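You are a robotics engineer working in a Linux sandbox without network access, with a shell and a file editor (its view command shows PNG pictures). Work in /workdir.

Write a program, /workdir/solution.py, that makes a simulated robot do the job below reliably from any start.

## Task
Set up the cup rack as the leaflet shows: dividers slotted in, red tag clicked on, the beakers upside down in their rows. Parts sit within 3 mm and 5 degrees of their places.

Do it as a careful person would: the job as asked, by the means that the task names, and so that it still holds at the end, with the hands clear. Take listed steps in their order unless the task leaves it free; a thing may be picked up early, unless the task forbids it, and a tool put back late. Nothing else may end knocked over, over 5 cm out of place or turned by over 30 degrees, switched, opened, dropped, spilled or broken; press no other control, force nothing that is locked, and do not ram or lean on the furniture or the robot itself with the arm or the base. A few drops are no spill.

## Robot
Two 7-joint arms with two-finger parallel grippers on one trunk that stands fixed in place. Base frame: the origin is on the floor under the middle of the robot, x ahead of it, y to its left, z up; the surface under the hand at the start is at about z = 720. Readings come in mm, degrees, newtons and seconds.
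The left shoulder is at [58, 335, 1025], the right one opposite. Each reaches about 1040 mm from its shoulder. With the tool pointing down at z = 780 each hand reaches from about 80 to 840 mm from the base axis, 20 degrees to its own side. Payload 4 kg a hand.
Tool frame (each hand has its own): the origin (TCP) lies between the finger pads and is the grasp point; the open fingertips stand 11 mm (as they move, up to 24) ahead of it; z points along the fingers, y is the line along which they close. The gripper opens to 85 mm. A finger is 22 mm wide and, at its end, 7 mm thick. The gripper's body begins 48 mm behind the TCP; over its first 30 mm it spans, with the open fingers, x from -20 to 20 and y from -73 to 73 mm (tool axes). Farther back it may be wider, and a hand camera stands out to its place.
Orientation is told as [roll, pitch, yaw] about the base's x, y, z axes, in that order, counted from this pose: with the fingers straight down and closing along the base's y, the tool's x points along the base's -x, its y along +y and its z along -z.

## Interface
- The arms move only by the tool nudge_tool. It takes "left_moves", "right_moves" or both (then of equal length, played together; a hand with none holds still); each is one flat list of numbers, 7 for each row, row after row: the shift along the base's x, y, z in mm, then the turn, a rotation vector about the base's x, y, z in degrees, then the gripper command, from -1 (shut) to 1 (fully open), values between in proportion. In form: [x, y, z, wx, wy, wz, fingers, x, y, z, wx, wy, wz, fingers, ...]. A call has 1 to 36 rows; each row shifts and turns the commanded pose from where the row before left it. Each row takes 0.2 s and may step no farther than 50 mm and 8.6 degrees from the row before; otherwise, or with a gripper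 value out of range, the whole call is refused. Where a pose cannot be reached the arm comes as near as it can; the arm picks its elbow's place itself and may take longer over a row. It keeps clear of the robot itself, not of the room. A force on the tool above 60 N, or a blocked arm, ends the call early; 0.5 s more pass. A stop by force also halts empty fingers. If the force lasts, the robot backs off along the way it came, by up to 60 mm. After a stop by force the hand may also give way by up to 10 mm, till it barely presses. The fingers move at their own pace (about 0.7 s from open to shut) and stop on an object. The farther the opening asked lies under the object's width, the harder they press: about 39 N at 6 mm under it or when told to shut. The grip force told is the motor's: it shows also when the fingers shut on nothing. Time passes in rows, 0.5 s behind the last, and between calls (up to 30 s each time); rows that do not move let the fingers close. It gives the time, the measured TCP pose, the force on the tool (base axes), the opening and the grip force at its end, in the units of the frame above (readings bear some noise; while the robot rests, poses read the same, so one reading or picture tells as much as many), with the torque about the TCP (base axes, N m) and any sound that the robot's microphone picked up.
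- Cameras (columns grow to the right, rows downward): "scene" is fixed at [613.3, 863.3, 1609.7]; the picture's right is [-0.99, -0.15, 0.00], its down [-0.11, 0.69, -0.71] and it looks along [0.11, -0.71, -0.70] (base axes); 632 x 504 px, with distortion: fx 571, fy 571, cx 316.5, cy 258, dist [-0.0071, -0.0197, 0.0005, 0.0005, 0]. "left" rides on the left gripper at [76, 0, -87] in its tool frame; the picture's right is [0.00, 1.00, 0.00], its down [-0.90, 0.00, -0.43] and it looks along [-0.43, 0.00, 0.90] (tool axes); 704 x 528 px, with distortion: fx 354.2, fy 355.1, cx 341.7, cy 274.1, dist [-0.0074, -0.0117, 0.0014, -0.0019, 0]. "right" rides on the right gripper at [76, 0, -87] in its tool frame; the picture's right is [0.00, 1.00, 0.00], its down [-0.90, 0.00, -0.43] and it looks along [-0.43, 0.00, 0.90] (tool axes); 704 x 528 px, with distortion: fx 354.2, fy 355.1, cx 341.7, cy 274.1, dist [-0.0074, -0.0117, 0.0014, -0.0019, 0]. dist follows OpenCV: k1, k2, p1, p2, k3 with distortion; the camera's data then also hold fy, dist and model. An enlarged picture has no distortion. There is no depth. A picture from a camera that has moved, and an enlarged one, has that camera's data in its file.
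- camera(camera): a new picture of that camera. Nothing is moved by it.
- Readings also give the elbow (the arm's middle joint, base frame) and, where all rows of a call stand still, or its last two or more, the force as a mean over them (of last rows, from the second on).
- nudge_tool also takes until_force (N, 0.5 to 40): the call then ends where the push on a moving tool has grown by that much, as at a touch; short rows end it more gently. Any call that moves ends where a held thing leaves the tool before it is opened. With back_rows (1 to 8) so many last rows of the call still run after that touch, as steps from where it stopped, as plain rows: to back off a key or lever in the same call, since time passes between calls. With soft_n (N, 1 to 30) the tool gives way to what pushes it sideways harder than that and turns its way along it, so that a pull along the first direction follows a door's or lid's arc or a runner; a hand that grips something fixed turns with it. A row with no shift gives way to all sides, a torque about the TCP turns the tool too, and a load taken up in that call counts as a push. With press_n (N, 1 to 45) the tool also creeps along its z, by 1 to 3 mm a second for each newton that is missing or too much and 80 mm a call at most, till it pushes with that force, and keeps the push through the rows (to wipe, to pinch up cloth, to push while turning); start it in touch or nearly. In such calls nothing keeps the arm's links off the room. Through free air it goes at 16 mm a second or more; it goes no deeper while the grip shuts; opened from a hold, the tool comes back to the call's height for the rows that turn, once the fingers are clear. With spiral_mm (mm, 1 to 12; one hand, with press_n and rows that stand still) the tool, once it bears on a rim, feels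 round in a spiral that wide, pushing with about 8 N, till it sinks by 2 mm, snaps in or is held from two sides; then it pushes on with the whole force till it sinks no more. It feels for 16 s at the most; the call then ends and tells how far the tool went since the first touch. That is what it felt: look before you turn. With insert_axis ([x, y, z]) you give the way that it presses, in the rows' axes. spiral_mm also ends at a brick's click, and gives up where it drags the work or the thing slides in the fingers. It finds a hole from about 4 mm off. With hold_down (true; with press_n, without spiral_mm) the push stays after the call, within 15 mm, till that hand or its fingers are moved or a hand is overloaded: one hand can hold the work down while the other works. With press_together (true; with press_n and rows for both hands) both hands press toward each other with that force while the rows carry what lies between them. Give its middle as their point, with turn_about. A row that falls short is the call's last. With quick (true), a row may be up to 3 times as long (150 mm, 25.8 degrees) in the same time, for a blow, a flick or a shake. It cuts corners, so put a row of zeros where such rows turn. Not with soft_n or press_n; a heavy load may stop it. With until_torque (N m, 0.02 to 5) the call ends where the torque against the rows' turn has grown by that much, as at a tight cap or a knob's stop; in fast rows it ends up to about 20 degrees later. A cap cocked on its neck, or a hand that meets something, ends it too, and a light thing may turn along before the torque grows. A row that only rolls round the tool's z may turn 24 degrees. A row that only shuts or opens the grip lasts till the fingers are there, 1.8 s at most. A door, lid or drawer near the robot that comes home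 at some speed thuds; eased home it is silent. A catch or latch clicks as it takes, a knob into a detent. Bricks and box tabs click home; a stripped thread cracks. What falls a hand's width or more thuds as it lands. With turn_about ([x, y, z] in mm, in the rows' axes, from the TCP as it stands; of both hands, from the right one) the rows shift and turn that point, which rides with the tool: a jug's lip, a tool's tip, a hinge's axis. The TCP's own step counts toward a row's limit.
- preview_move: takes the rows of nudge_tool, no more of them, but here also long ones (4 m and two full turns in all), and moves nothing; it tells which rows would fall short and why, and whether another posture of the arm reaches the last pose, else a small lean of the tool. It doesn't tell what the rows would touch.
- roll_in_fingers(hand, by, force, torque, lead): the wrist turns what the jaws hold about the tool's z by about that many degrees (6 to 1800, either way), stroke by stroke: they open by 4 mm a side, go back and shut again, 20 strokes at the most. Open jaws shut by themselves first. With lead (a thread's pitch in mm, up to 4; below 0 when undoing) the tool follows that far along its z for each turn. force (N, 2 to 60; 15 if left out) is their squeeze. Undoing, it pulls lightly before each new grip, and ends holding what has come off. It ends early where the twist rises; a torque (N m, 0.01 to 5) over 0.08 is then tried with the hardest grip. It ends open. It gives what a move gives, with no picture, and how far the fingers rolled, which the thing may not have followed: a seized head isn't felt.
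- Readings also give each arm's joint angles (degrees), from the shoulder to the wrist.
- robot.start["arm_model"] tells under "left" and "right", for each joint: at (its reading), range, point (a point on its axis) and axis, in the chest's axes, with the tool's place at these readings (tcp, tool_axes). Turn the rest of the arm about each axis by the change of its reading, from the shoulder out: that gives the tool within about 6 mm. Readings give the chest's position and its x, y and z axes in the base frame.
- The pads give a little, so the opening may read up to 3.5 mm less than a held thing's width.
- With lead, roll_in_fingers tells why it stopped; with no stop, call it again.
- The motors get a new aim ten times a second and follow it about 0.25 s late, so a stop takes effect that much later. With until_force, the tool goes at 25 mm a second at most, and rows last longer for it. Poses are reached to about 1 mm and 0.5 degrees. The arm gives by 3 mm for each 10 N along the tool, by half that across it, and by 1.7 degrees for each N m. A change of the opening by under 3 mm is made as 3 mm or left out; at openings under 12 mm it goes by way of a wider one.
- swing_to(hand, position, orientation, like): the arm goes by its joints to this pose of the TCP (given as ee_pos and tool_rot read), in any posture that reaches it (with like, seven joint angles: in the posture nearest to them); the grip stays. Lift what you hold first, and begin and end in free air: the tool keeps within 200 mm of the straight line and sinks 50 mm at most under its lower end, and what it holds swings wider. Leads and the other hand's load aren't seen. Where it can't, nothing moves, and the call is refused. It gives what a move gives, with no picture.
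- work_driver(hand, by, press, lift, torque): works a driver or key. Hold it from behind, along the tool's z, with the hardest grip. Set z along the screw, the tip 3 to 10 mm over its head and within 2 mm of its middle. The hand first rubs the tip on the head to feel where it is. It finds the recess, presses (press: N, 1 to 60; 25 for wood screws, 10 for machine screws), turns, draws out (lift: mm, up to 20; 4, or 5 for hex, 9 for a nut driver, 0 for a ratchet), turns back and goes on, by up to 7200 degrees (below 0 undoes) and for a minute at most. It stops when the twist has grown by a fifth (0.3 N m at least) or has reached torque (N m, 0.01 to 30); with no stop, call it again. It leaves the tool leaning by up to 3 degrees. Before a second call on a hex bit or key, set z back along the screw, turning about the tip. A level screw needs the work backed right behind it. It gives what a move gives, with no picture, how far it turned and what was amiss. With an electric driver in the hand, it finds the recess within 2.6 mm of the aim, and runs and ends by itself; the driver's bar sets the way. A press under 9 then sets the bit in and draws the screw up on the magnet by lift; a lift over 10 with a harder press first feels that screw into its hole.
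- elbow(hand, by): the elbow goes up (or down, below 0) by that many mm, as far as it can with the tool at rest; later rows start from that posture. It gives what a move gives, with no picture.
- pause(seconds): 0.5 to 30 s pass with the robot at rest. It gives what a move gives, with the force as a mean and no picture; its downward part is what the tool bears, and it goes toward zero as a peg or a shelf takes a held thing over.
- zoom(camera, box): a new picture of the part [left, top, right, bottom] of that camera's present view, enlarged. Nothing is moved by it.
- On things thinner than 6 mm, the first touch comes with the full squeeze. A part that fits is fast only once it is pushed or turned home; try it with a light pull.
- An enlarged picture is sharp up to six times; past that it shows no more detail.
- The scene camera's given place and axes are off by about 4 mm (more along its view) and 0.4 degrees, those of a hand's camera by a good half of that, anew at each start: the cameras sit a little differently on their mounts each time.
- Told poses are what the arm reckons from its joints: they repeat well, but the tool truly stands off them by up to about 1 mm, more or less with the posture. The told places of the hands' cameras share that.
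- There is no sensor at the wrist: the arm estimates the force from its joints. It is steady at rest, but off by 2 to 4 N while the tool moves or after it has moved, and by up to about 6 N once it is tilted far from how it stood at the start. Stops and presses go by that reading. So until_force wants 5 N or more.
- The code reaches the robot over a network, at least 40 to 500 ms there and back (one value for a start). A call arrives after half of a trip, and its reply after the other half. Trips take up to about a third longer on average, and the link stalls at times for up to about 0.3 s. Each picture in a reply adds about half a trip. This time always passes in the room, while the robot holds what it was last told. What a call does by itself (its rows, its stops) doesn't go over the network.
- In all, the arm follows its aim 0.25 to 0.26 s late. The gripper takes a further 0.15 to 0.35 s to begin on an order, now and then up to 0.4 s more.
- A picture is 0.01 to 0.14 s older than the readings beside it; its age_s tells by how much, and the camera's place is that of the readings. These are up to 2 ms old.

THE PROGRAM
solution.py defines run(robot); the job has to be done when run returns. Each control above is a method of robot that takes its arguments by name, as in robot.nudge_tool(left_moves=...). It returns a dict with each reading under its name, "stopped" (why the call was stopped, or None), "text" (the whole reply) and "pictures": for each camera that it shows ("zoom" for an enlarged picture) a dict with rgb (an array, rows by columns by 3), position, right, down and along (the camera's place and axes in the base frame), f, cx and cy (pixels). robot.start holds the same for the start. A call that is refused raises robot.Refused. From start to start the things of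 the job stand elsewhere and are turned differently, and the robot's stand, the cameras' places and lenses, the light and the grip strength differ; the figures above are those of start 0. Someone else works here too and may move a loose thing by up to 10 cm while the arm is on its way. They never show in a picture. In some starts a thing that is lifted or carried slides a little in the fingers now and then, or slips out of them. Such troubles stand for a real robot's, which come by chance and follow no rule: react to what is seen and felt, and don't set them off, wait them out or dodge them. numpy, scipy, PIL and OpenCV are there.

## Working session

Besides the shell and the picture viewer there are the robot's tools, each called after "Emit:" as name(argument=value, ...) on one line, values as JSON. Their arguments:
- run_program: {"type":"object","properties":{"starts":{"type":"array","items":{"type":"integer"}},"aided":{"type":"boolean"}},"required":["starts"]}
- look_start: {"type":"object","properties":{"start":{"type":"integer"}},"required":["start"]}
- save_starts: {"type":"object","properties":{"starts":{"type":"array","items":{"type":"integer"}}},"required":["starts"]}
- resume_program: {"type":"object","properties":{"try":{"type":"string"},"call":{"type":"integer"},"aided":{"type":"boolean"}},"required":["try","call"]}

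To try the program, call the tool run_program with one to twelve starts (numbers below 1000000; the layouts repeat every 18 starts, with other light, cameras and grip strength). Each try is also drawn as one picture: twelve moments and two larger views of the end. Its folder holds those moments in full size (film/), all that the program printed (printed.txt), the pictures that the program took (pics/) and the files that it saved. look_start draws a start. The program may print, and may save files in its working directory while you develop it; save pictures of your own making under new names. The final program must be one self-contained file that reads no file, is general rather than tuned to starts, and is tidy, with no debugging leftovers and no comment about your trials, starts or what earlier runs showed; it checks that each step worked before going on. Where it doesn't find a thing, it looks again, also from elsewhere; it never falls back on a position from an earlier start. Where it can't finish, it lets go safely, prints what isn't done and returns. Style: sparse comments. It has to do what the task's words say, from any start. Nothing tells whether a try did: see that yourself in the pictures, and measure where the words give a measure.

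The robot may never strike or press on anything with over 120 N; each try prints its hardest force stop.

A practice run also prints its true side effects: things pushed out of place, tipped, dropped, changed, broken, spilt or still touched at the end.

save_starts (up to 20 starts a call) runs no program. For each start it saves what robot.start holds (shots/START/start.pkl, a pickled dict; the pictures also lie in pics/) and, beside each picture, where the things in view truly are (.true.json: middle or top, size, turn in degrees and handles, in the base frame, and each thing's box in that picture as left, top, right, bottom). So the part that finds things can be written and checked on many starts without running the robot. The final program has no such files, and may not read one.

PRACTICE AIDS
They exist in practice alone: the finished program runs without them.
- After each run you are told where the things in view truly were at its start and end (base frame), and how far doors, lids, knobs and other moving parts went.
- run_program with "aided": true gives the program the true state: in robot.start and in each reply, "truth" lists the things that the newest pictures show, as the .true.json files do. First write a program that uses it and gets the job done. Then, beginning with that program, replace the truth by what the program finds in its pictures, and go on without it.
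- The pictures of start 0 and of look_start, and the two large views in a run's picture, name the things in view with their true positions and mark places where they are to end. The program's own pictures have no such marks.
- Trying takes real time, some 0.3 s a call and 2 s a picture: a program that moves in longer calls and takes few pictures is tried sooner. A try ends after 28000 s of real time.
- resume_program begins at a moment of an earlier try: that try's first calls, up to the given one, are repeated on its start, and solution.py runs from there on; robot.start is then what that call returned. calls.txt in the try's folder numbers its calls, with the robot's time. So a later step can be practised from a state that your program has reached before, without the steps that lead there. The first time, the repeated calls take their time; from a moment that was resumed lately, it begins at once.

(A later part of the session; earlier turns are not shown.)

```bash
cd /workdir; cat dev/src/e_plan.py dev/src/f_body.py
```

```text
# ---------------------------------------------------------------- planning

HIGH = TABLE + 100
REACH = 728.0
ELBOW_ROOM = 45.0 * (np.arange(len(BEAD_RADII)) < 8)


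def circles(middles, radii):
    return (np.asarray(middles)[:, None, :2] + np.reshape(radii, (-1, 1, 1)) * ring(12)[:, :2]).reshape(-1, 2)


class World:
    """What is known of the things on the table, and the room that the arms may use."""

    def __init__(self, arms):
        self.rack, self.trays, self.clips = None, {}, []
        self.loose, self.seats, self.tried = [], list(seats()), []
        self.room = ConvexHull(np.vstack([circles(a.now[0], BEAD_RADII - 15) for a in arms]))
        self.admit([a.shoulder for a in arms])

    def admit(self, places):
        """Walls aren't seen, so the arms keep to where they stood and to the things' surroundings."""
        self.room = ConvexHull(np.vstack([self.room.points[self.room.vertices], circles(places, 125)]))

    def outside(self, points):
        return (points[..., :2] @ self.room.equations[:, :2].T + self.room.equations[:, 2]).max(-1)

    def seated(self):
        return [Part(s.kind, self.rack @ s.pose) for s in self.seats if s.filled]

    def solids(self, without=None):
        solids = [block(np.eye(4), (-2000, 2000), (-2000, 2000), (0, TABLE))] + self.clips
        solids += [p.solid() for p in self.loose + self.seated() if p is not without]
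        solids += [s for tray in self.trays.values() for s in tray_solids(tray)]
        return solids + ([] if self.rack is None else rack_solids(self.rack))

    def afield(self, place):
        """How far the place is from the rack and the trays."""
        floors = [Solid(pose, np.r_[TRAY_HALF, 200]) for pose in self.trays.values()]
        return clearance(place, floors + [Solid(self.rack, np.r_[RACK_HALF, 200])])

    def settled(self, part):
        """A part as it was seen, put level and onto the ground where it nearly lies so."""
        if part.kind == "tag" and part.pose[2, 1] < 0:
            part = replace(part, pose=part.pose @ frame(turn=180 * Z))
        axis = abs(part.pose[2, :3]).argmax()
        up = part.pose[:3, axis] * np.sign(part.pose[2, axis])
        ground = part.place[2] - depths(part.place, -Z[None], self.solids())[0]
        level = placed_at(frame(turn=np.degrees(np.cross(up, Z))) @ part.pose, part.place)
        drop = part.place[2] - part.half[axis] - ground
        if abs(part.outskirts(level) - part.outskirts()).max() < 2.7 and -9 < drop < 4:
            regular = axis == 1 if part.kind == "tag" else level[2, 2] > 0.9
            return Part(part.kind, raised(level, -drop), not regular)
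        return replace(part, pose=raised(part.pose, max(0.0, ground - part.outskirts()[:, 2].min()) * (ground < TABLE + 10)))


@functools.cache
def hand_skin(opening):
    return np.vstack([s.skin(4 if s.half[0] < 16 else 6) for s in hand_solids(np.eye(4), opening)])


def hand_gap(pose, opening, solids):
    points = apply(pose, hand_skin(round(opening)))
    points = points[points[:, 2] < HIGH + 20]
    near = [s for s in solids if len(points) and s.distance(points[::17]).min() < 25]
    return clearance(points, near).min() if near else 20.0


def lifted(pose, hanging=0.0):
    """The pose, raised till the hand and what hangs from it can pass over everything."""
    box = grid((-40, 102), (-75, 75), (-180, -82))
    lowest = apply(pose, np.vstack([box, grid((-12, 12), (-56, 56), [25])]))[:, 2].min()
    return raised(pose, max(0.0, HIGH + hanging - lowest))


@dataclass(eq=False)
class Way:
    """Poses for an arm to pass; planning adds how it gets to the first and the space that it sweeps."""
    arm: Arm
    poses: list
    cost: float = 0.0
    about: object = None
    lead: list = None
    posture: np.ndarray = None
    beads: np.ndarray = None


def in_reach(arm, poses):
    poses = np.asarray(poses)
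    span = np.linalg.norm(poses[:, :3, 3] - WRIST * poses[:, :3, 2] - arm.shoulder, axis=1)
    return span.max() < REACH and span.min() > 280


def clear_of(arm, pose, hanging):
    """The lifted pose, drawn in where the arm would be stretched."""
    pose = lifted(pose, hanging)
    wrist = apply(pose, -WRIST * Z) - arm.shoulder
    spare = np.sqrt(max((REACH - 6) ** 2 - wrist[2] ** 2, 0)) - np.linalg.norm(wrist[:2])
    return frame(min(spare, 0) * unit(wrist * [1, 1, 0])) @ pose


def relaxed(arm, place):
    """An easy pose near the place, with the wrist unwound."""
    away = (np.asarray(place) - arm.shoulder) * [1, 1, 0]
    spot = arm.shoulder + unit(away) * np.clip(np.linalg.norm(away), 420, 640)
    return tool_pose((*spot[:2], np.clip(place[2], HIGH + 80, 1000)), heading(away), 15)


def rests(arm, other):
    """Poses with the hand drawn back, the more to its own side the better."""
    poses = [tool_pose(arm.shoulder * [1, 1, 0] + apply(frame(turn=angle * Z), (radius, 0, z)), angle, 10)
             for angle in range(-70, 71, 10) for radius, z in ((370, 920), (450, 980), (350, 1150))]
    return [Way(arm, [pose], 4 - np.linalg.norm(pose[:2, 3] - other.shoulder[:2]) / 300) for pose in poses]


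def track_costs(world, arm, tracks, obstacle):
    """What each run of joint angles costs (infinite where it isn't safe), and its beads."""
    beads = arm.beads(tracks.reshape(-1, 7)).reshape(*tracks.shape[:2], -1, 3)
    steps = abs(np.diff(tracks, axis=1)).max(-1)
    slack, bend = arm.slack(tracks).min(1), tracks[:, 1:, 3].min(1)
    gaps = clearance(beads, TRUNK) - BEAD_RADII
    stray = (world.outside(beads) + BEAD_RADII + ELBOW_ROOM).max(2)
    stray = stray.max(1) - np.maximum(stray[:, 0], 10)
    low = beads[..., 2] - BEAD_RADII < HIGH - 15
    low[..., 8:14] = False
    if low.any():
        gaps[low] = np.minimum(gaps[low], clearance(beads[low], world.solids()) - np.broadcast_to(BEAD_RADII, low.shape)[low])
    gap = gaps[:, 1:].min((1, 2))
    near = bead_gaps(beads.reshape(-1, *beads.shape[2:]), obstacle).reshape(len(tracks), -1).min(1)
    elbow, wrist = (beads[:, -1, i] - arm.shoulder for i in (3, 7))
    swivel = abs((elbow * unit(np.cross(wrist, Z))).sum(1))
    cost = (0.01 * steps.sum(1) + 0.1 * np.maximum(25 - slack, 0) + 0.05 * np.maximum(25 - gap, 0) + 0.004 * swivel +
            0.05 * np.maximum(steps.max(1) - 20, 0) + 0.4 * np.maximum(stray, 0) + 0.06 * np.maximum(35 - bend, 0))
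    safe = (slack > min(4, arm.slack(arm.joints) - 1)) & (gap > np.minimum(0, gaps[:, 0].min(1) - 2))
    return np.where(safe & (steps.max(1) < 45) & (stray < 40), cost, np.inf), near, beads


def plan(world, ways, arms, firm=False, spare=None, swings=True):
    """The cheapest way that its arm can follow, or None.

    The other arm bars the way if `firm`; otherwise it can be moved aside. The way has to end clear of `spare`.
    """
    ways = sorted((w for w in ways if in_reach(w.arm, w.poses)), key=lambda w: w.cost)
    best = Way(None, [], np.inf)
    for swing, arm in itertools.product((False, True)[:1 + swings], arms):
        own = [w for w in ways if w.arm is arm]
        other = arms[arm is arms[0]]
        for batch in (own[i:i + 30] for i in range(0, min(len(own), 30 if swing else 150), 30)):
            if batch[0].cost + 6 * swing + 1 > best.cost:
                break
            tried, tracks, reached = (swung if swing else led)(arm, batch)
            if not tried:
                continue
            costs, near, beads = track_costs(world, arm, tracks, other.now)
            costs += [w.cost + 6 * swing for w in tried] + np.where(near > min(25, bead_gaps(arm.now, other.now).min() - 2), 0, np.inf if firm else 1.5)
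            if spare is not None:
                costs[bead_gaps(beads[:, -1], spare).min(1) < 40] = np.inf
            k = np.argmin(np.where(reached, costs, np.inf))
            if reached[k] and costs[k] < best.cost:
                best = replace(tried[k], cost=costs[k], beads=beads[k])
    return best if best.arm else None


def led(arm, ways):
    """Each way with straight runs to its start: direct, and through a relaxed pose."""
    up, tried = clear_of(arm, arm.aim, arm.hanging), []
    for way in ways:
        over = clear_of(arm, way.poses[0], arm.hanging)
        via = relaxed(arm, (up[:3, 3] + over[:3, 3]) / 2)
        tried += [replace(way, lead=[up, up, over]), replace(way, lead=[up, via, over])]
    return tried, *arm.trace(np.tile(arm.joints, (len(tried), 1)), np.array([[arm.aim, *w.lead, *w.poses] for w in tried]))


def ease(world, arm, other, poses):
    """What it costs the arm to get to each of the poses."""
    _, tracks, reached = led(arm, [Way(arm, [pose]) for pose in poses])
    return np.where(reached, track_costs(world, arm, tracks, other.now)[0], np.inf).reshape(-1, 2).min(1)


def swung(arm, ways):
    """Each way with a swing into each of the postures at its start."""
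    up, *overs = (clear_of(arm, pose, arm.hanging + 50) for pose in [arm.aim] + [w.poses[0] for w in ways])
    postures, valid = arm.postures(np.array(overs))
    valid &= arm.slack(postures) > 10
    tried = [replace(ways[i], lead=[up, overs[i]], posture=postures[i, j]) for i, j in zip(*np.nonzero(valid))]
    if not tried:
        return [], None, None
    tracks, reached = arm.trace(postures[valid], np.array([[w.lead[1], *w.poses] for w in tried]))
    swings = np.linspace(arm.solve(arm.joints[None], up[None], 6)[0], tracks[:, 0], 12, axis=1)
    tips = arm.chain(swings.reshape(-1, 7))[0][:, 2, 3].reshape(len(tried), -1)
    return tried, np.concatenate([swings, tracks], 1), reached & (tips.min(1) > HIGH + 25 + arm.hanging)


def eye_pose(target, towards, slant, distance, above=0.0):
    """The tool's pose from which its camera sees the target, `above` degrees over the picture's middle."""
    pose = tool_pose(np.zeros(3), towards, slant + CAMERA_LEAN - above)
    sight = tool_pose(np.zeros(3), towards, slant)[:3, 2]
    return placed_at(pose, target - distance * sight - apply(pose, CAMERA))


def aimed(eye, target, towards):
    """The tool's pose with its camera at the eye, heading `towards` and tilted to have the target in good view."""
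    x, y, z = local(frame(eye, towards * Z), target)
    roll = np.degrees(np.arctan2(y, np.hypot(x, z)))
    tilt = np.degrees(np.arctan2(x, -z)) + CAMERA_LEAN
    tilt += np.clip(25 - tilt, -18, 8)
    pose = tool_pose(np.zeros(3), towards, tilt) @ frame(turn=(roll - np.clip(roll, -25, 25)) * X)
    return placed_at(pose, eye - apply(pose, CAMERA))


# ---------------------------------------------------------------- moving and looking

FREE, LADEN, SLOW = (45, 8), (25, 6), (5, 2)
JOINT_STEP = 8.0


class Trouble(Exception):
    """A step did not work."""


class Refusal(Trouble):
    """The robot turned a call down."""


def heard(reply):
    return " ".join(line for line in reply["text"].splitlines() if line.startswith("heard"))


class Body:
    """The robot's arms and cameras."""

    def __init__(self, robot):
        self.robot = robot
        self.arms = [Arm(side, robot.start) for side in SIDES]
        self.world = World(self.arms)

    def other(self, arm):
        return self.arms[arm is self.arms[0]]

    def call(self, name, **arguments):
        try:
            reply = getattr(self.robot, name)(**arguments)
        except self.robot.Refused as refusal:
            raise Refusal(f"{name} was refused: {refusal}") from None
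        for arm in self.arms:
            arm.read(reply)
        self.clock = reply.get("clock", 0); self.calls = getattr(self, 'calls', 0) + 1  #DBG
        return reply

    def move(self, arm, poses, pace=FREE, opening=None, **options):
        """Straight runs through the poses; gives the last reply."""
        arm.opening = arm.opening if opening is None else opening
        grip, rows = float(np.clip(2 * arm.opening / FULL_OPENING - 1, -1, 1)), []
        track = arm.joints[None, None]
        for before, pose in zip([arm.aim, *poses], poses):
            shift, turn = step_between(before, pose)
            count = max(np.linalg.norm(shift) / pace[0], np.linalg.norm(turn) / pace[1])
            # A joint that can't keep up would make the elbow swing out.
            track, _ = arm.trace(track[:, -1], np.array([[before, pose]]))
            steps = abs(np.diff(track[0], axis=0))
            count = int(np.ceil(np.clip(steps.max() * len(steps) / JOINT_STEP, count, 4 * count) - 1e-3))
            rows += [[*map(float, np.r_[shift, turn] / count), grip]] * count if count else []
        rows = rows or [[0.0] * 6 + [grip]]
        for i in range(0, len(rows), 36):
            reply = self.call("nudge_tool", **{f"{arm.side}_moves": sum(rows[i:i + 36], [])}, **options)
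            if reply["stopped"]:
                break
        shift, turn = apart(poses[-1], arm.pose)  #DBG
        log(f"  #{self.calls} {self.clock:.1f} move {arm.side} {len(rows)} rows to", poses[-1][:3, 3], "off", arm.pose[:3, 3] - poses[-1][:3, 3], f"{turn:.2f}", "w", arm.width, "F", arm.force, "q", arm.joints.round(), options or "", reply["stopped"] or "", sounds(reply))  #DBG
        cut_short = reply["stopped"] or "out of reach" in reply["text"] or "press_n" in options
        arm.aim = arm.pose if cut_short else poses[-1]
        return reply

    def reach(self, arm, poses, pace=FREE, opening=None, **options):
        """A move that has to arrive."""
        reply = self.move(arm, poses, pace, opening, **options)
        shift, turn = apart(arm.aim, arm.pose)
        if (shift > 3.5 or turn > 1.5) and np.linalg.norm(arm.force) < 8:
            # A press leaves the commanded pose beyond the measured one.
            arm.aim = arm.pose
            reply = self.move(arm, poses[-1:], SLOW, **options)
        shift, turn = apart(poses[-1], arm.pose)
        if reply["stopped"] or shift > 6 or turn > 3:
            raise Trouble(f"the {arm.side} hand did not arrive ({reply['stopped'] or 'out of reach'})")

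    def settle(self, arm, pose):
        """Takes out what the hand is off to the side of the pose."""
        miss = (pose[:3, 3] - arm.pose[:3, 3]) * [1, 1, 0]
        if 0.6 < np.linalg.norm(miss) < 3.5:
            self.move(arm, [frame(0.75 * miss) @ arm.aim], SLOW)

    def approach(self, ways, opening=None):
        """Brings an arm to the start of the best way, after the other has made room; None if no way is open."""
        way = plan(self.world, ways, self.arms)
        if way and bead_gaps(self.other(way.arm).now, way.beads).min() < 25:
            other = self.other(way.arm)
            if not self.rest(other, way.beads):
                for arm in (other, way.arm, other):
                    self.rest(arm)
                way = plan(self.world, ways, self.arms, firm=True)
        try:
            return way and self.enter(way, opening)
        except Refusal:
            way = plan(self.world, ways, self.arms, firm=True, swings=False)
            return way and self.enter(way, opening)

    def enter(self, way, opening=None):
        arm = way.arm
        pace = LADEN if arm.hanging else FREE
        if way.posture is None:
            self.reach(arm, [*way.lead, way.poses[0]], pace, opening)
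            return way
        up, over = way.lead
        self.reach(arm, [up], pace, opening)
        turn = Rotation.from_matrix(over[:3, :3] @ TOOL_DOWN).as_euler("xyz", degrees=True)
        reply = self.call("swing_to", hand=arm.side, position=over[:3, 3].tolist(), orientation=turn.tolist(), like=way.posture.tolist())
        log("  swung", arm.side, way.posture.round(), arm.joints.round(), [l for l in reply["text"].splitlines() if not l.startswith(("left_", "right_", "chest"))])  #DBG
        arm.aim = arm.pose
        if apart(over, arm.pose)[0] > 10:
            raise Trouble(f"the {arm.side} arm did not swing through")
        self.reach(arm, [way.poses[0]], pace)
        return way

    def rest(self, arm, spare=None):
        """Draws the hand back, clear of the space `spare`; None if it can't."""
        way = plan(self.world, rests(arm, self.other(arm)), self.arms, firm=True, spare=spare)
        return way and self.enter(way)

    def view(self, arm, points=None):
        """A picture from the arm's camera, enlarged to the points if there are any."""
        shift = arm.pose[:3, :3] @ arm.camera_error
        screens = jaw_solids(arm.pose, arm.width) + self.other(arm).solids()
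        if points is None:
            return keep(self, View(self.call("camera", camera=arm.side)["pictures"][arm.side], shift, screens))  #DBG
            return View(self.call("camera", camera=arm.side)["pictures"][arm.side], shift, screens)
        pixels = arm.lens.project(local(arm.pose, np.asarray(points) - shift))
        size = np.clip((np.ptp(pixels, axis=0) / arm.lens.size).max(), 1 / 6, 1) * arm.lens.size
        corner = np.clip((pixels.min(0) + pixels.max(0) - size) / 2, 0, arm.lens.size - size)
        box = [int(v) for v in np.r_[corner, corner + size]]
        return keep(self, View(self.call("zoom", camera=arm.side, box=box)["pictures"]["zoom"], shift, screens))  #DBG
        return View(self.call("zoom", camera=arm.side, box=box)["pictures"]["zoom"], shift, screens)

    def calibrate(self, arm, picture):
        view = View(picture)
        error = camera_error(view, arm.pose, arm.width)
        if error is not None:
            arm.camera_errors.append(error)
            arm.camera_error = np.median(arm.camera_errors, axis=0)
        log("  camera error", arm.side, error, arm.camera_error)  #DBG
        view.shift(inverse(arm.pose))
        arm.lens = view

    def look_down(self, place, distance=370.0):
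        """A view of the place from above, by the hand that gets there best; None if neither does."""
        ways = [Way(arm, [eye_pose(place, heading(place - arm.shoulder) + turn, slant, distance, 11)],
                    slant / 4 + abs(turn) / 60 + np.linalg.norm(place - arm.shoulder) / 40)
                for arm in self.arms for turn in (-30, 0, 30) for slant in (0, 10, 20, 30) if not arm.hanging]
        way = self.approach(ways, FULL_OPENING)
        return way and self.view(way.arm)
```

```bash
cd /workdir; cat dev/src/g_survey.py dev/src/h_grasp.py
```

```text
# ---------------------------------------------------------------- taking stock

DIVIDER_TOP, BEAKER_TOP = TABLE + TRAY_FLOOR + 42, TABLE + TRAY_FLOOR + 74


def densest(view, layer, z):
    """The places within reach where a colour is densest, the best first."""
    image, points = view.flat(layer, frame((500, 0, z)), (500, 1100), 4)
    density = ndimage.gaussian_filter(image * (np.linalg.norm(points[..., :2], axis=-1) < 1050), 18)
    peaks = (density == ndimage.maximum_filter(density, 50)) & (density > 0.04)
    return list(points[peaks][np.argsort(-density[peaks])][:2])


class Survey(Body):
    """Finds the things and keeps the world up to date."""

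    def __init__(self, robot):
        super().__init__(robot)
        self.stores, self.hints = {}, {kind: [] for kind in HALF}

    def loose(self, kinds):
        return [p for p in self.world.loose if p.kind in kinds]

    def missing(self, kinds):
        return sum(s.kind in kinds and not s.filled for s in self.world.seats) - len(self.loose(kinds))

    def in_rack(self, place):
        return self.world.rack is not None and (abs(local(self.world.rack, place)[:2]) < RACK_HALF).all()

    def scene(self):
        return View(self.call("camera", camera="scene")["pictures"]["scene"])

    def overviews(self):
        """Wide views, each from somewhere else."""
        yield self.scene()
        for arm in self.arms:
            self.rest(arm)
        yield self.scene()
        for arm, angle in itertools.product(self.arms, (0, -45, 45)):
            place = arm.shoulder + apply(frame(turn=angle * Z), (430, 0, 60))
            if self.world.outside(place) < -110 and self.approach([Way(arm, [tool_pose(place, angle, 45)])], FULL_OPENING):
                yield self.view(arm)

    def note_tag(self, view):
        self.hints["tag"] = Evidence(view, "tag", self.world).places() + self.hints["tag"]

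    def note(self, place, kinds):
        """Looks at a place and takes over the parts of these kinds that stand there."""
        world, view = self.world, self.look_down(place)
        if view is None:
            return
        found = find_beakers(view, BEAKER_TOP) if kinds == ROWS else find_dividers(view, DIVIDER_TOP)
        found = [p for p in found if all(np.linalg.norm(p.place - s.place) > 12 for s in world.seated() if s.kind == p.kind)]
        for old in self.loose(kinds):
            top = apply(old.pose, grid((-old.half[0] - 15, old.half[0] + 15), (-30, 30), [old.half[2]]))
            if old.stray or view.shows(top).all() or any(np.linalg.norm(old.place - new.place) < 20 for new in found):
                world.loose.remove(old)
        world.loose += found
        if found:
            world.admit(np.vstack([apply(p.pose, grid((-1, 1), [0], [0]) * max(0, p.half[0] - 40)) for p in found]))
        if found and world.rack is None:
            self.note_tray(view, kinds)
            self.note_tag(view)
        log("noted", [(p.kind, *p.place.round().astype(int).tolist()) for p in found])  #DBG

    def note_tray(self, view, kinds):
        """The tray lies about centred under its parts."""
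        parts = self.loose(kinds)
        middle, size, yaw = cv2.minAreaRect(np.vstack([p.outskirts()[:, :2] for p in parts]).astype(np.float32))
        guess = frame((*middle, TABLE), (yaw + 90 * (size[1] > size[0])) * Z)
        pose, share = fit_from_afar(lambda at: fit_tray(view, at, [p.solid() for p in parts]), guess, (25, 25, 0, 0, 0, 4), 0.6)
        log("  tray", show(guess), show(pose), share)  #DBG
        if share > 0.5:
            self.world.trays[kinds] = pose

    def find_store(self, kinds, layer, z):
        """Finds the beakers or the dividers by their colour and then one by one."""
        for overview in self.overviews():
            self.note_tag(overview)
            for place in densest(overview, layer, z):
                self.world.admit([place * [0.9, 0.9, 1]])
                self.note(place, kinds)
                if self.loose(kinds):
                    self.stores[kinds] = np.array([*np.mean([p.place for p in self.loose(kinds)], axis=0)[:2], z])
                    return self.restock(kinds)
        raise Trouble(f"the {'beakers' if kinds == ROWS else 'dividers'} were not found")

    def restock(self, kinds):
        """Looks over their tray from one place after another while some are missing."""
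        for shift in ((0, 0), (-90, 0), (0, 120), (90, 0), (0, -90)):
            place = self.stores[kinds] + [*shift, 0]
            if self.missing(kinds) > 0 and self.world.outside(place) < 0:
                self.note(place, kinds)

    def locate_rack(self, near):
        for shift in ((0, 0), (-80, 0), (0, 120), (0, -120), (80, 0)):
            view = self.look_down(near + [*shift, 0])
            pose = view and find_rack(view)
            log("rack", pose is not None and show(pose))  #DBG
            if pose is not None:
                self.world.rack = pose
                self.note_tag(view)
                return self.world.admit(apply(pose, grid((-100, 100), (-100, 80), [0])))
        raise Trouble("the rack was not found")

    def take_stock(self):
        for arm in self.arms:
            self.calibrate(arm, self.robot.start["pictures"][arm.side])
        self.find_store(ROWS, "is green", BEAKER_TOP - 30)
        self.find_store(DIVIDERS, "is blue", DIVIDER_TOP - 10)
        self.locate_rack((self.stores[ROWS] + self.stores[DIVIDERS]) / 2)

    def close_look(self, points, eyes):
        """An enlarged, slanting view of the points, from a side that is open and away from these eyes."""
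        place, size = points.mean(0), np.ptp(points, axis=0).max()
        ways = []
        for arm in self.arms:
            solids = self.world.solids() + self.other(arm).solids()
            for azimuth, slant in itertools.product(range(0, 360, 30), (15, 30, 45)):
                sight = tool_pose(place, azimuth, slant)[:3, 2]
                eye = place + sight / sight[2] * (TABLE + 250 + 0.2 * size - place[2])
                novelty = min([np.linalg.norm(unit(eye - place) - unit(e - place)) for e in eyes], default=0)
                cost = 8 * hidden(eye, points + 2 * Z, solids).mean() - 7 * min(novelty, 0.9) + slant / 60
                for turn in (-45, 0, 45):
                    pose = lifted(aimed(eye, place, heading(place - arm.shoulder) + turn))
                    ways.append(Way(arm, [pose], cost + abs(turn) / 45 + 8 * hidden(eye, points, jaw_solids(pose, FULL_OPENING)).mean()))
        way = self.approach(ways, FULL_OPENING)
        return way and self.view(way.arm, place + (points - place) * (1 + 30 / size))

    def study(self, kind, place):
        """The part of this kind that lies near the place in any way; None if there is none."""
        search, screens = Silhouettes(self.world, kind, place), self.world.solids()[1:]
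        points = place + grid((-1, 0, 1), (-1, 0, 1), [0]) * (0.8 * max(HALF[kind]) + 20)
        turns = [frame(turn=90 * k * Y) for k in range(4)] if kind == "tag" else [np.eye(4), frame(turn=180 * X)]
        part, share = None, 0.0
        for look in range(4):
            view = self.close_look(points, [v.eye for v in search.views])
            if view is None:
                break
            search.add(view)
            pose, vote = search.best()
            log("  study", kind, show(pose), f"vote {vote:.2f} eye", view.eye)  #DBG
            if vote < 0.12:
                return None
            points = Part(kind, pose).solid().skin(max(HALF[kind]) / 2)
            if look:
                verdicts = sorted((judge(search.views, Part(kind, pose @ turn, True), screens) for turn in turns), key=lambda v: -v[2])
                part, share, sign = verdicts[0]
                log("    ", show(part.pose), [(round(v[1], 2), round(v[2], 1)) for v in verdicts])  #DBG
                if share > 0.7 and sign > verdicts[1][2] + 1.3 and (look > 1 or not self.world.settled(part).stray):
                    break
        return self.world.settled(part) if share > 0.45 else None

    def sightings(self, kind):
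        """Where something of this kind's colour was last seen, and then where it is seen anew."""
        world = self.world
        yield from [p for p in self.hints[kind] if world.afield(p) < 150][:1]
        spots = list(apply(world.rack, [(0, -60, 0), (-200, -40, 0), (200, -40, 0), (0, 120, 0), (-330, 0, 0), (330, 0, 0)]))
        spots = sorted((p for p in spots if world.outside(p) < 0), key=lambda p: np.linalg.norm(p - (self.hints[kind] + spots)[0]))
        for view in itertools.chain(map(self.look_down, spots), self.overviews()):
            yield from [p for p in Evidence(view, kind, world).places() if world.afield(p) < 150][:2] if view else []

    def find(self, kind):
        """Searches for a missing part; None if it isn't found."""
        for place in self.sightings(kind):
            part = self.study(kind, place)
            if part:
                log("found", kind, show(part.pose), "stray" * part.stray, "mouth", heading(-part.pose[:3, 2]))  #DBG
                self.world.admit([part.place])
                self.world.loose.append(part)
                self.hints[kind] = [part.place]
                return part
        return None


# ---------------------------------------------------------------- grips

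@dataclass(eq=False)
class Hold:
    """The tool's pose in a part's frame, the part's width there, and how much wider the fingers come."""
    pose: np.ndarray
    width: float
    cost: float
    spare: float = 11.0

    @property
    def opening(self):
        return max(20.0, self.width + self.spare)

    @property
    def squeeze(self):
        return max(0.0, self.width - 10)


def pinch(tip, towards, tilt, width):
    """The tool's pose with the middle of its fingertips at `tip` when it is open by this width."""
    return tool_pose(tip, towards, tilt) @ frame(-fingertip(width) * Z)


def holds(kind):
    """The holds with which a part can be put into its seat."""
    if kind in ROWS:
        return [Hold(pinch(16 * Z, towards, tilt, 47), 47, tilt / 30) for towards, tilt in grid(range(0, 360, 15), (12, 22, 32))]
    if kind in DIVIDERS:
        choices = grid((1, -1), (15, 25, 35, 45, 53), (0, PITCH / 2, PITCH) if kind == "long" else (0, PITCH), (14, 9))
        return [Hold(pinch((-end * offset, 0, 21 - depth), 90 - 90 * end, tilt, 3), 3, tilt / 25 + offset ** 2 / 2000 + (14 - depth) / 5)
                for end, tilt, offset, depth in choices]
    found = []
    for side, tilt in grid((1, -1), (28, 35, 42, 50)):
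        tip = (0, 11 * np.cos(np.radians(tilt)) - 7, 11 * np.sin(np.radians(tilt)) - 4.5)
        found.append(Hold(frame(turn=-90 * X) @ pinch(tip, 90 * side, side * tilt, 30), 30, abs(tilt - 42) / 10, 9))
    return found


def tightness(pose, opening, solids):
    gap = hand_gap(pose, opening, solids)
    return np.inf if gap < 1.2 else 4 / gap


def backed(tool, by):
    """The tool drawn back along its pads, as nearly upwards as they allow."""
    _, y, z = tool[:3, :3].T
    return frame(by * unit(Z - y[2] * y - abs(y[2]) * z)) @ tool


def closings(part):
    """Lines in a part's frame along which fingers that come from above can close on it."""
    up = part.pose[2, :3]
    if part.kind in ROWS:
        lines = list(ring(12)[:6]) if abs(up[2]) > 0.87 else [unit(np.cross(Z, up))]
    elif part.kind in DIVIDERS:
        level = unit(np.cross(X, up))
        lines = [Y, Z] + [level] * bool(0.8 < abs(level[2]) < 0.995)
    else:
        lines = [X, Y, Z]
    return [line for line in lines if abs(line @ up) < 0.85]


def any_holds(part, solids, depths=(3, 6, 10, 14, 20), tilts=range(-45, 46, 15)):
    """Holds for a part that lies anyhow: the best place for each direction of the tool and depth of its grip."""
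    body, up, solids = part.solid(np.eye(4)), part.pose[2, :3], solids + [part.solid()]
    skin, middle = body.skin(2), -12 * Z * (part.kind in ROWS)
    for line in closings(part):
        flanks = [skin[body.distance(skin + 3 * k * line) > 2.9] for k in (-1, 1)]
        for y, tilt in itertools.product((line, -line), tilts):
            z, axes = unit(up @ y * y - up), frame(middle)
            axes[:3, :3] = np.c_[np.cross(y, z), y, z] @ frame(turn=tilt * Y)[:3, :3]
            sides = [local(axes, flank) for flank in flanks]
            span = np.vstack(sides)[:, 0]
            for depth in depths:
                options = []
                for slide in np.linspace(span.min() + 4, span.max() - 4, 7):
                    pads = [side[abs(side[:, 0] - slide) < 9] for side in sides]
                    if not all(map(len, pads)):
                        continue
                    tip = max(pad[:, 2].min() for pad in pads) + depth
                    held = np.vstack([pad[pad[:, 2] < tip] for pad in pads])
                    width = np.ptp(held[:, 1])
                    pose = axes @ frame((slide, held[:, 1].min() + width / 2, tip - fingertip(width)))
                    cost = abs(tilt) / 25 + 6 / depth + (held.mean(0)[[0, 2]] ** 2).sum() / (6 * part.half.max() + 200)
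                    for hold in (Hold(pose, width, cost, 13), Hold(pose, width, cost + 0.5, 6)):
                        tight = tightness(part.pose @ pose, hold.opening, solids)
                        if tight < np.inf and tightness(backed(part.pose @ pose, 20), hold.opening, solids) < np.inf:
                            options.append((hold.cost + tight, hold))
                            break
                if options:
                    yield min(options, key=lambda option: option[0])[1]


def alike(kind):
    """Turns after which a part looks the same."""
    return [frame(turn=angle * Z) for angle in range(0, 360, 15 if kind in ROWS else 180)]


def between(a, b, share=0.5, long_way=False):
    shift, turn = step_between(a, b)
    if long_way:
        turn = turn - 360 * unit(turn)
    return placed_at(frame(turn=share * turn) @ a, a[:3, 3] + share * shift)


def overhang(part, hold):
    """How far the part may hang below the fingers."""
    return np.linalg.norm(corners(part.kind) - hold.pose[:3, 3], axis=1).max() - 20 if part.stray else 2 * part.half[2]


def aloft(arm, part, pose, hold):
    """The tool's pose when it holds the part high enough over `pose` to cross the rack's rim."""
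    tool = raised(pose @ hold.pose, TABLE + RACK_RIM + 12 - (pose[2, 3] - part.half[2]))
    return clear_of(arm, tool, 0) if part.kind == "tag" else tool


def almost_there(part, goal):
    return np.linalg.norm(part.place - goal[:3, 3]) < 8 and part.pose[:3, 2] @ goal[:3, 2] > 0.99 and not part.stray


def hold_costs(world, part):
    """A function that tells what it costs an arm to have the part at a pose in a hold."""
    solids, known = world.solids(part), {}

    def cost_at(arm, pose, hold):
        tool = pose @ hold.pose
        facing = unit(tool[:2, 0]) @ unit(tool[:2, 3] - arm.shoulder[:2]) if part.kind in ROWS and pose[2, 2] > 0.99 else 1.0
        if facing < 0.6 or not in_reach(arm, [tool, raised(tool, 50)]):
            return np.inf
        key = tool.round(2).tobytes()
        if key not in known:
            known[key] = tightness(tool, hold.opening, solids)
        return known[key] + 3 * (1 - facing)

    return cost_at


def transfers(world, arms, part, goals, choices):
    """Ways that bring the part to one of the goals: over it, at it, aloft, halfway, over the goal, at the goal."""
    cost_at, ways, spans = hold_costs(world, part), [], [np.linalg.norm(part.place - arm.shoulder) for arm in arms]
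    for (arm, span), hold in itertools.product(zip(arms, spans), choices):
        grasp = part.pose @ hold.pose
        cost = hold.cost + cost_at(arm, part.pose, hold) + (span - min(spans)) / 60
        cost += 3 * sum(np.dot(apart(grasp, failed), (1, 0.5)) < 9 for failed in world.tried)
        for extra, goal in goals if cost < np.inf else []:
            total = cost + extra + cost_at(arm, goal, hold)
            if total == np.inf:
                continue
            up, over = aloft(arm, part, part.pose, hold), aloft(arm, part, goal, hold)
            if part.stray:
                up, halfway = (clear_of(arm, pose @ hold.pose, overhang(part, hold)) for pose in (part.pose, goal))
                routes = [(up, halfway, up if goal is part.pose else over)]
            elif almost_there(part, goal):
                routes = [(raised(grasp, 7), raised(grasp, 7), raised(goal @ hold.pose, 7))]
            else:
                halfways = [between(up, over, long_way=long) for long in (False, True)[:1 + (apart(up, over)[1] > 120)]]
                routes = [(up, lifted(halfway) if part.kind == "tag" else halfway, over) for halfway in halfways]
            start = clear_of(arm, backed(grasp, 40), 0)
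            ways += [Way(arm, [start, grasp, *route, goal @ hold.pose], total, (part, goal, hold)) for route in routes]
    return ways


def headroom(world, part, hold, poses):
    """How much higher than these poses the part has to be carried to pass everything."""
    solids = world.solids(part)
    points = np.vstack([apply(inverse(hold.pose), part.solid(np.eye(4)).skin(7)), hand_skin(round(hold.width))[::5]])
    swept = np.vstack([apply(between(a, b, t), points) for a, b in zip(poses, poses[1:]) for t in np.linspace(0, 1, 12)])
    swept = swept[swept[:, 2] < HIGH]
    return next((rise for rise in (0, 10, 20) if not len(swept) or clearance(swept + rise * Z, solids).min() > 7), 30)


def meeting(world, giver, taker, part, hold, goals):
    """The pose in the air at which a part is best handed over, and the taker's hold."""
    cost_at, options = hold_costs(world, replace(part, stray=False)), []
    giving = hand_solids(hold.pose, hold.opening)
    places = [between(world.rack, frame((450, 0, TABLE)), share)[:3, 3] for share in (0.25, 0.6, 1.0)]
    for taking in holds(part.kind):
        hand = apply(taking.pose, hand_skin(round(taking.opening + 12)))
        if clearance(np.vstack([hand, hand - 30 * taking.pose[:3, 2]])[::3], giving).min() < 9:
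            continue
        cost = taking.cost + min(6, *(cost_at(taker, goal, taking) for goal in goals))
        across = unit(taking.pose[:3, 2] - hold.pose[:3, 2])
        ahead = unit(taking.pose[:3, 2] + hold.pose[:3, 2] + 0.05 * np.cross(across, hold.pose[:3, 0] + hold.pose[:3, 1]))
        for place, pitch, yaw in itertools.product(places, range(0, 91, 30), (-30, 0, 30)):
            wanted = frame(turn=(yaw + heading(place)) * Z) @ frame(turn=-pitch * Y)
            pose = frame(place)
            pose[:3, :3] = Rotation.align_vectors([wanted[:3, 1] * np.sign(giver.shoulder[1]), -wanted[:3, 2]], [across, ahead])[0].as_matrix()
            tools = [pose @ hold.pose, pose @ taking.pose @ frame(-130 * Z), pose @ taking.pose]
            rise = lifted(tools[0], giver.hanging)[2, 3] - tools[0][2, 3]
            tools = [raised(tool, rise) for tool in tools]
            if in_reach(giver, tools[:1]) and in_reach(taker, tools[1:]):
                options.append((cost + abs(pitch - 30) / 60 + abs(yaw) / 60, raised(pose, rise), taking, tools))
    variety = 2.5 * np.random.default_rng(0).random(len(options))
    options = [options[k] for k in np.argsort([o[0] for o in options] + variety)[:200]]
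    if options:
        costs, poses, takings, tools = zip(*options)
        costs = costs + ease(world, giver, taker, [t[0] for t in tools]) + ease(world, taker, giver, [t[1] for t in tools])
        if costs.min() < np.inf:
            return poses[costs.argmin()], takings[costs.argmin()]
    raise Trouble("it can't be handed over")


def slides(world, part):
    """For each direction, the shift along the ground after which a part can well be gripped."""
    solids, core = world.solids(part), replace(part.solid(), half=np.maximum(part.half - 4, 0.01)).skin(5)
    room = min(clearance(core, solids).min(), 1) - 1.2
    for way in ring(8) @ frame(turn=heading(part.pose[:3, part.half.argmax()]) * Z)[:3, :3].T:
        shifts = []
        for far in range(20, 181, 20):
            moved = replace(part, pose=frame(far * way) @ part.pose)
            swept = np.vstack([core + (far - back) * way for back in range(0, 20, 4)])
            if len(shifts) == 2 or world.afield(moved.place) > max(35, world.afield(part.place)) or clearance(swept, solids).min() < room:
                break
            if any(tightness(moved.pose @ h.pose, h.opening + 8, solids) < 2.5 for h in any_holds(moved, solids, (3, 10), [0])):
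                shifts.append(far * way)
        yield from shifts[-1:]


def drags(world, arms, part):
    """Ways that draw a part into the open by its top, with the fingers shut."""
    solids, skin, ways = world.solids(part), part.solid().skin(4), []
    for shift in slides(world, part):
        # Drawn towards the robot it stays clear of what stands behind.
        effort = (1.5 * np.linalg.norm(shift) + shift @ unit(part.place * [1, 1, 0])) / 40
        for ahead, towards, tilt in itertools.product((0, 0.4), range(0, 360, 45), (0, 20)):
            spot = part.place + ahead * np.ptp(skin @ unit(shift)) / 2 * unit(shift)
            near = skin[np.linalg.norm((skin - spot)[:, :2], axis=1) < 10]
            touch = pinch((*spot[:2], near[:, 2].max(initial=TABLE) + 11 * np.sin(np.radians(tilt))), towards, tilt, 0)
            cost = max(tightness(frame(share * shift) @ touch, 0, solids) for share in (0, 0.5, 1)) + tilt / 20 - ahead
            if len(near) and cost < np.inf:
                ways += [Way(arm, [clear_of(arm, raised(touch, 40), 0), touch, frame(shift) @ touch], cost + effort) for arm in arms]
    return ways
```

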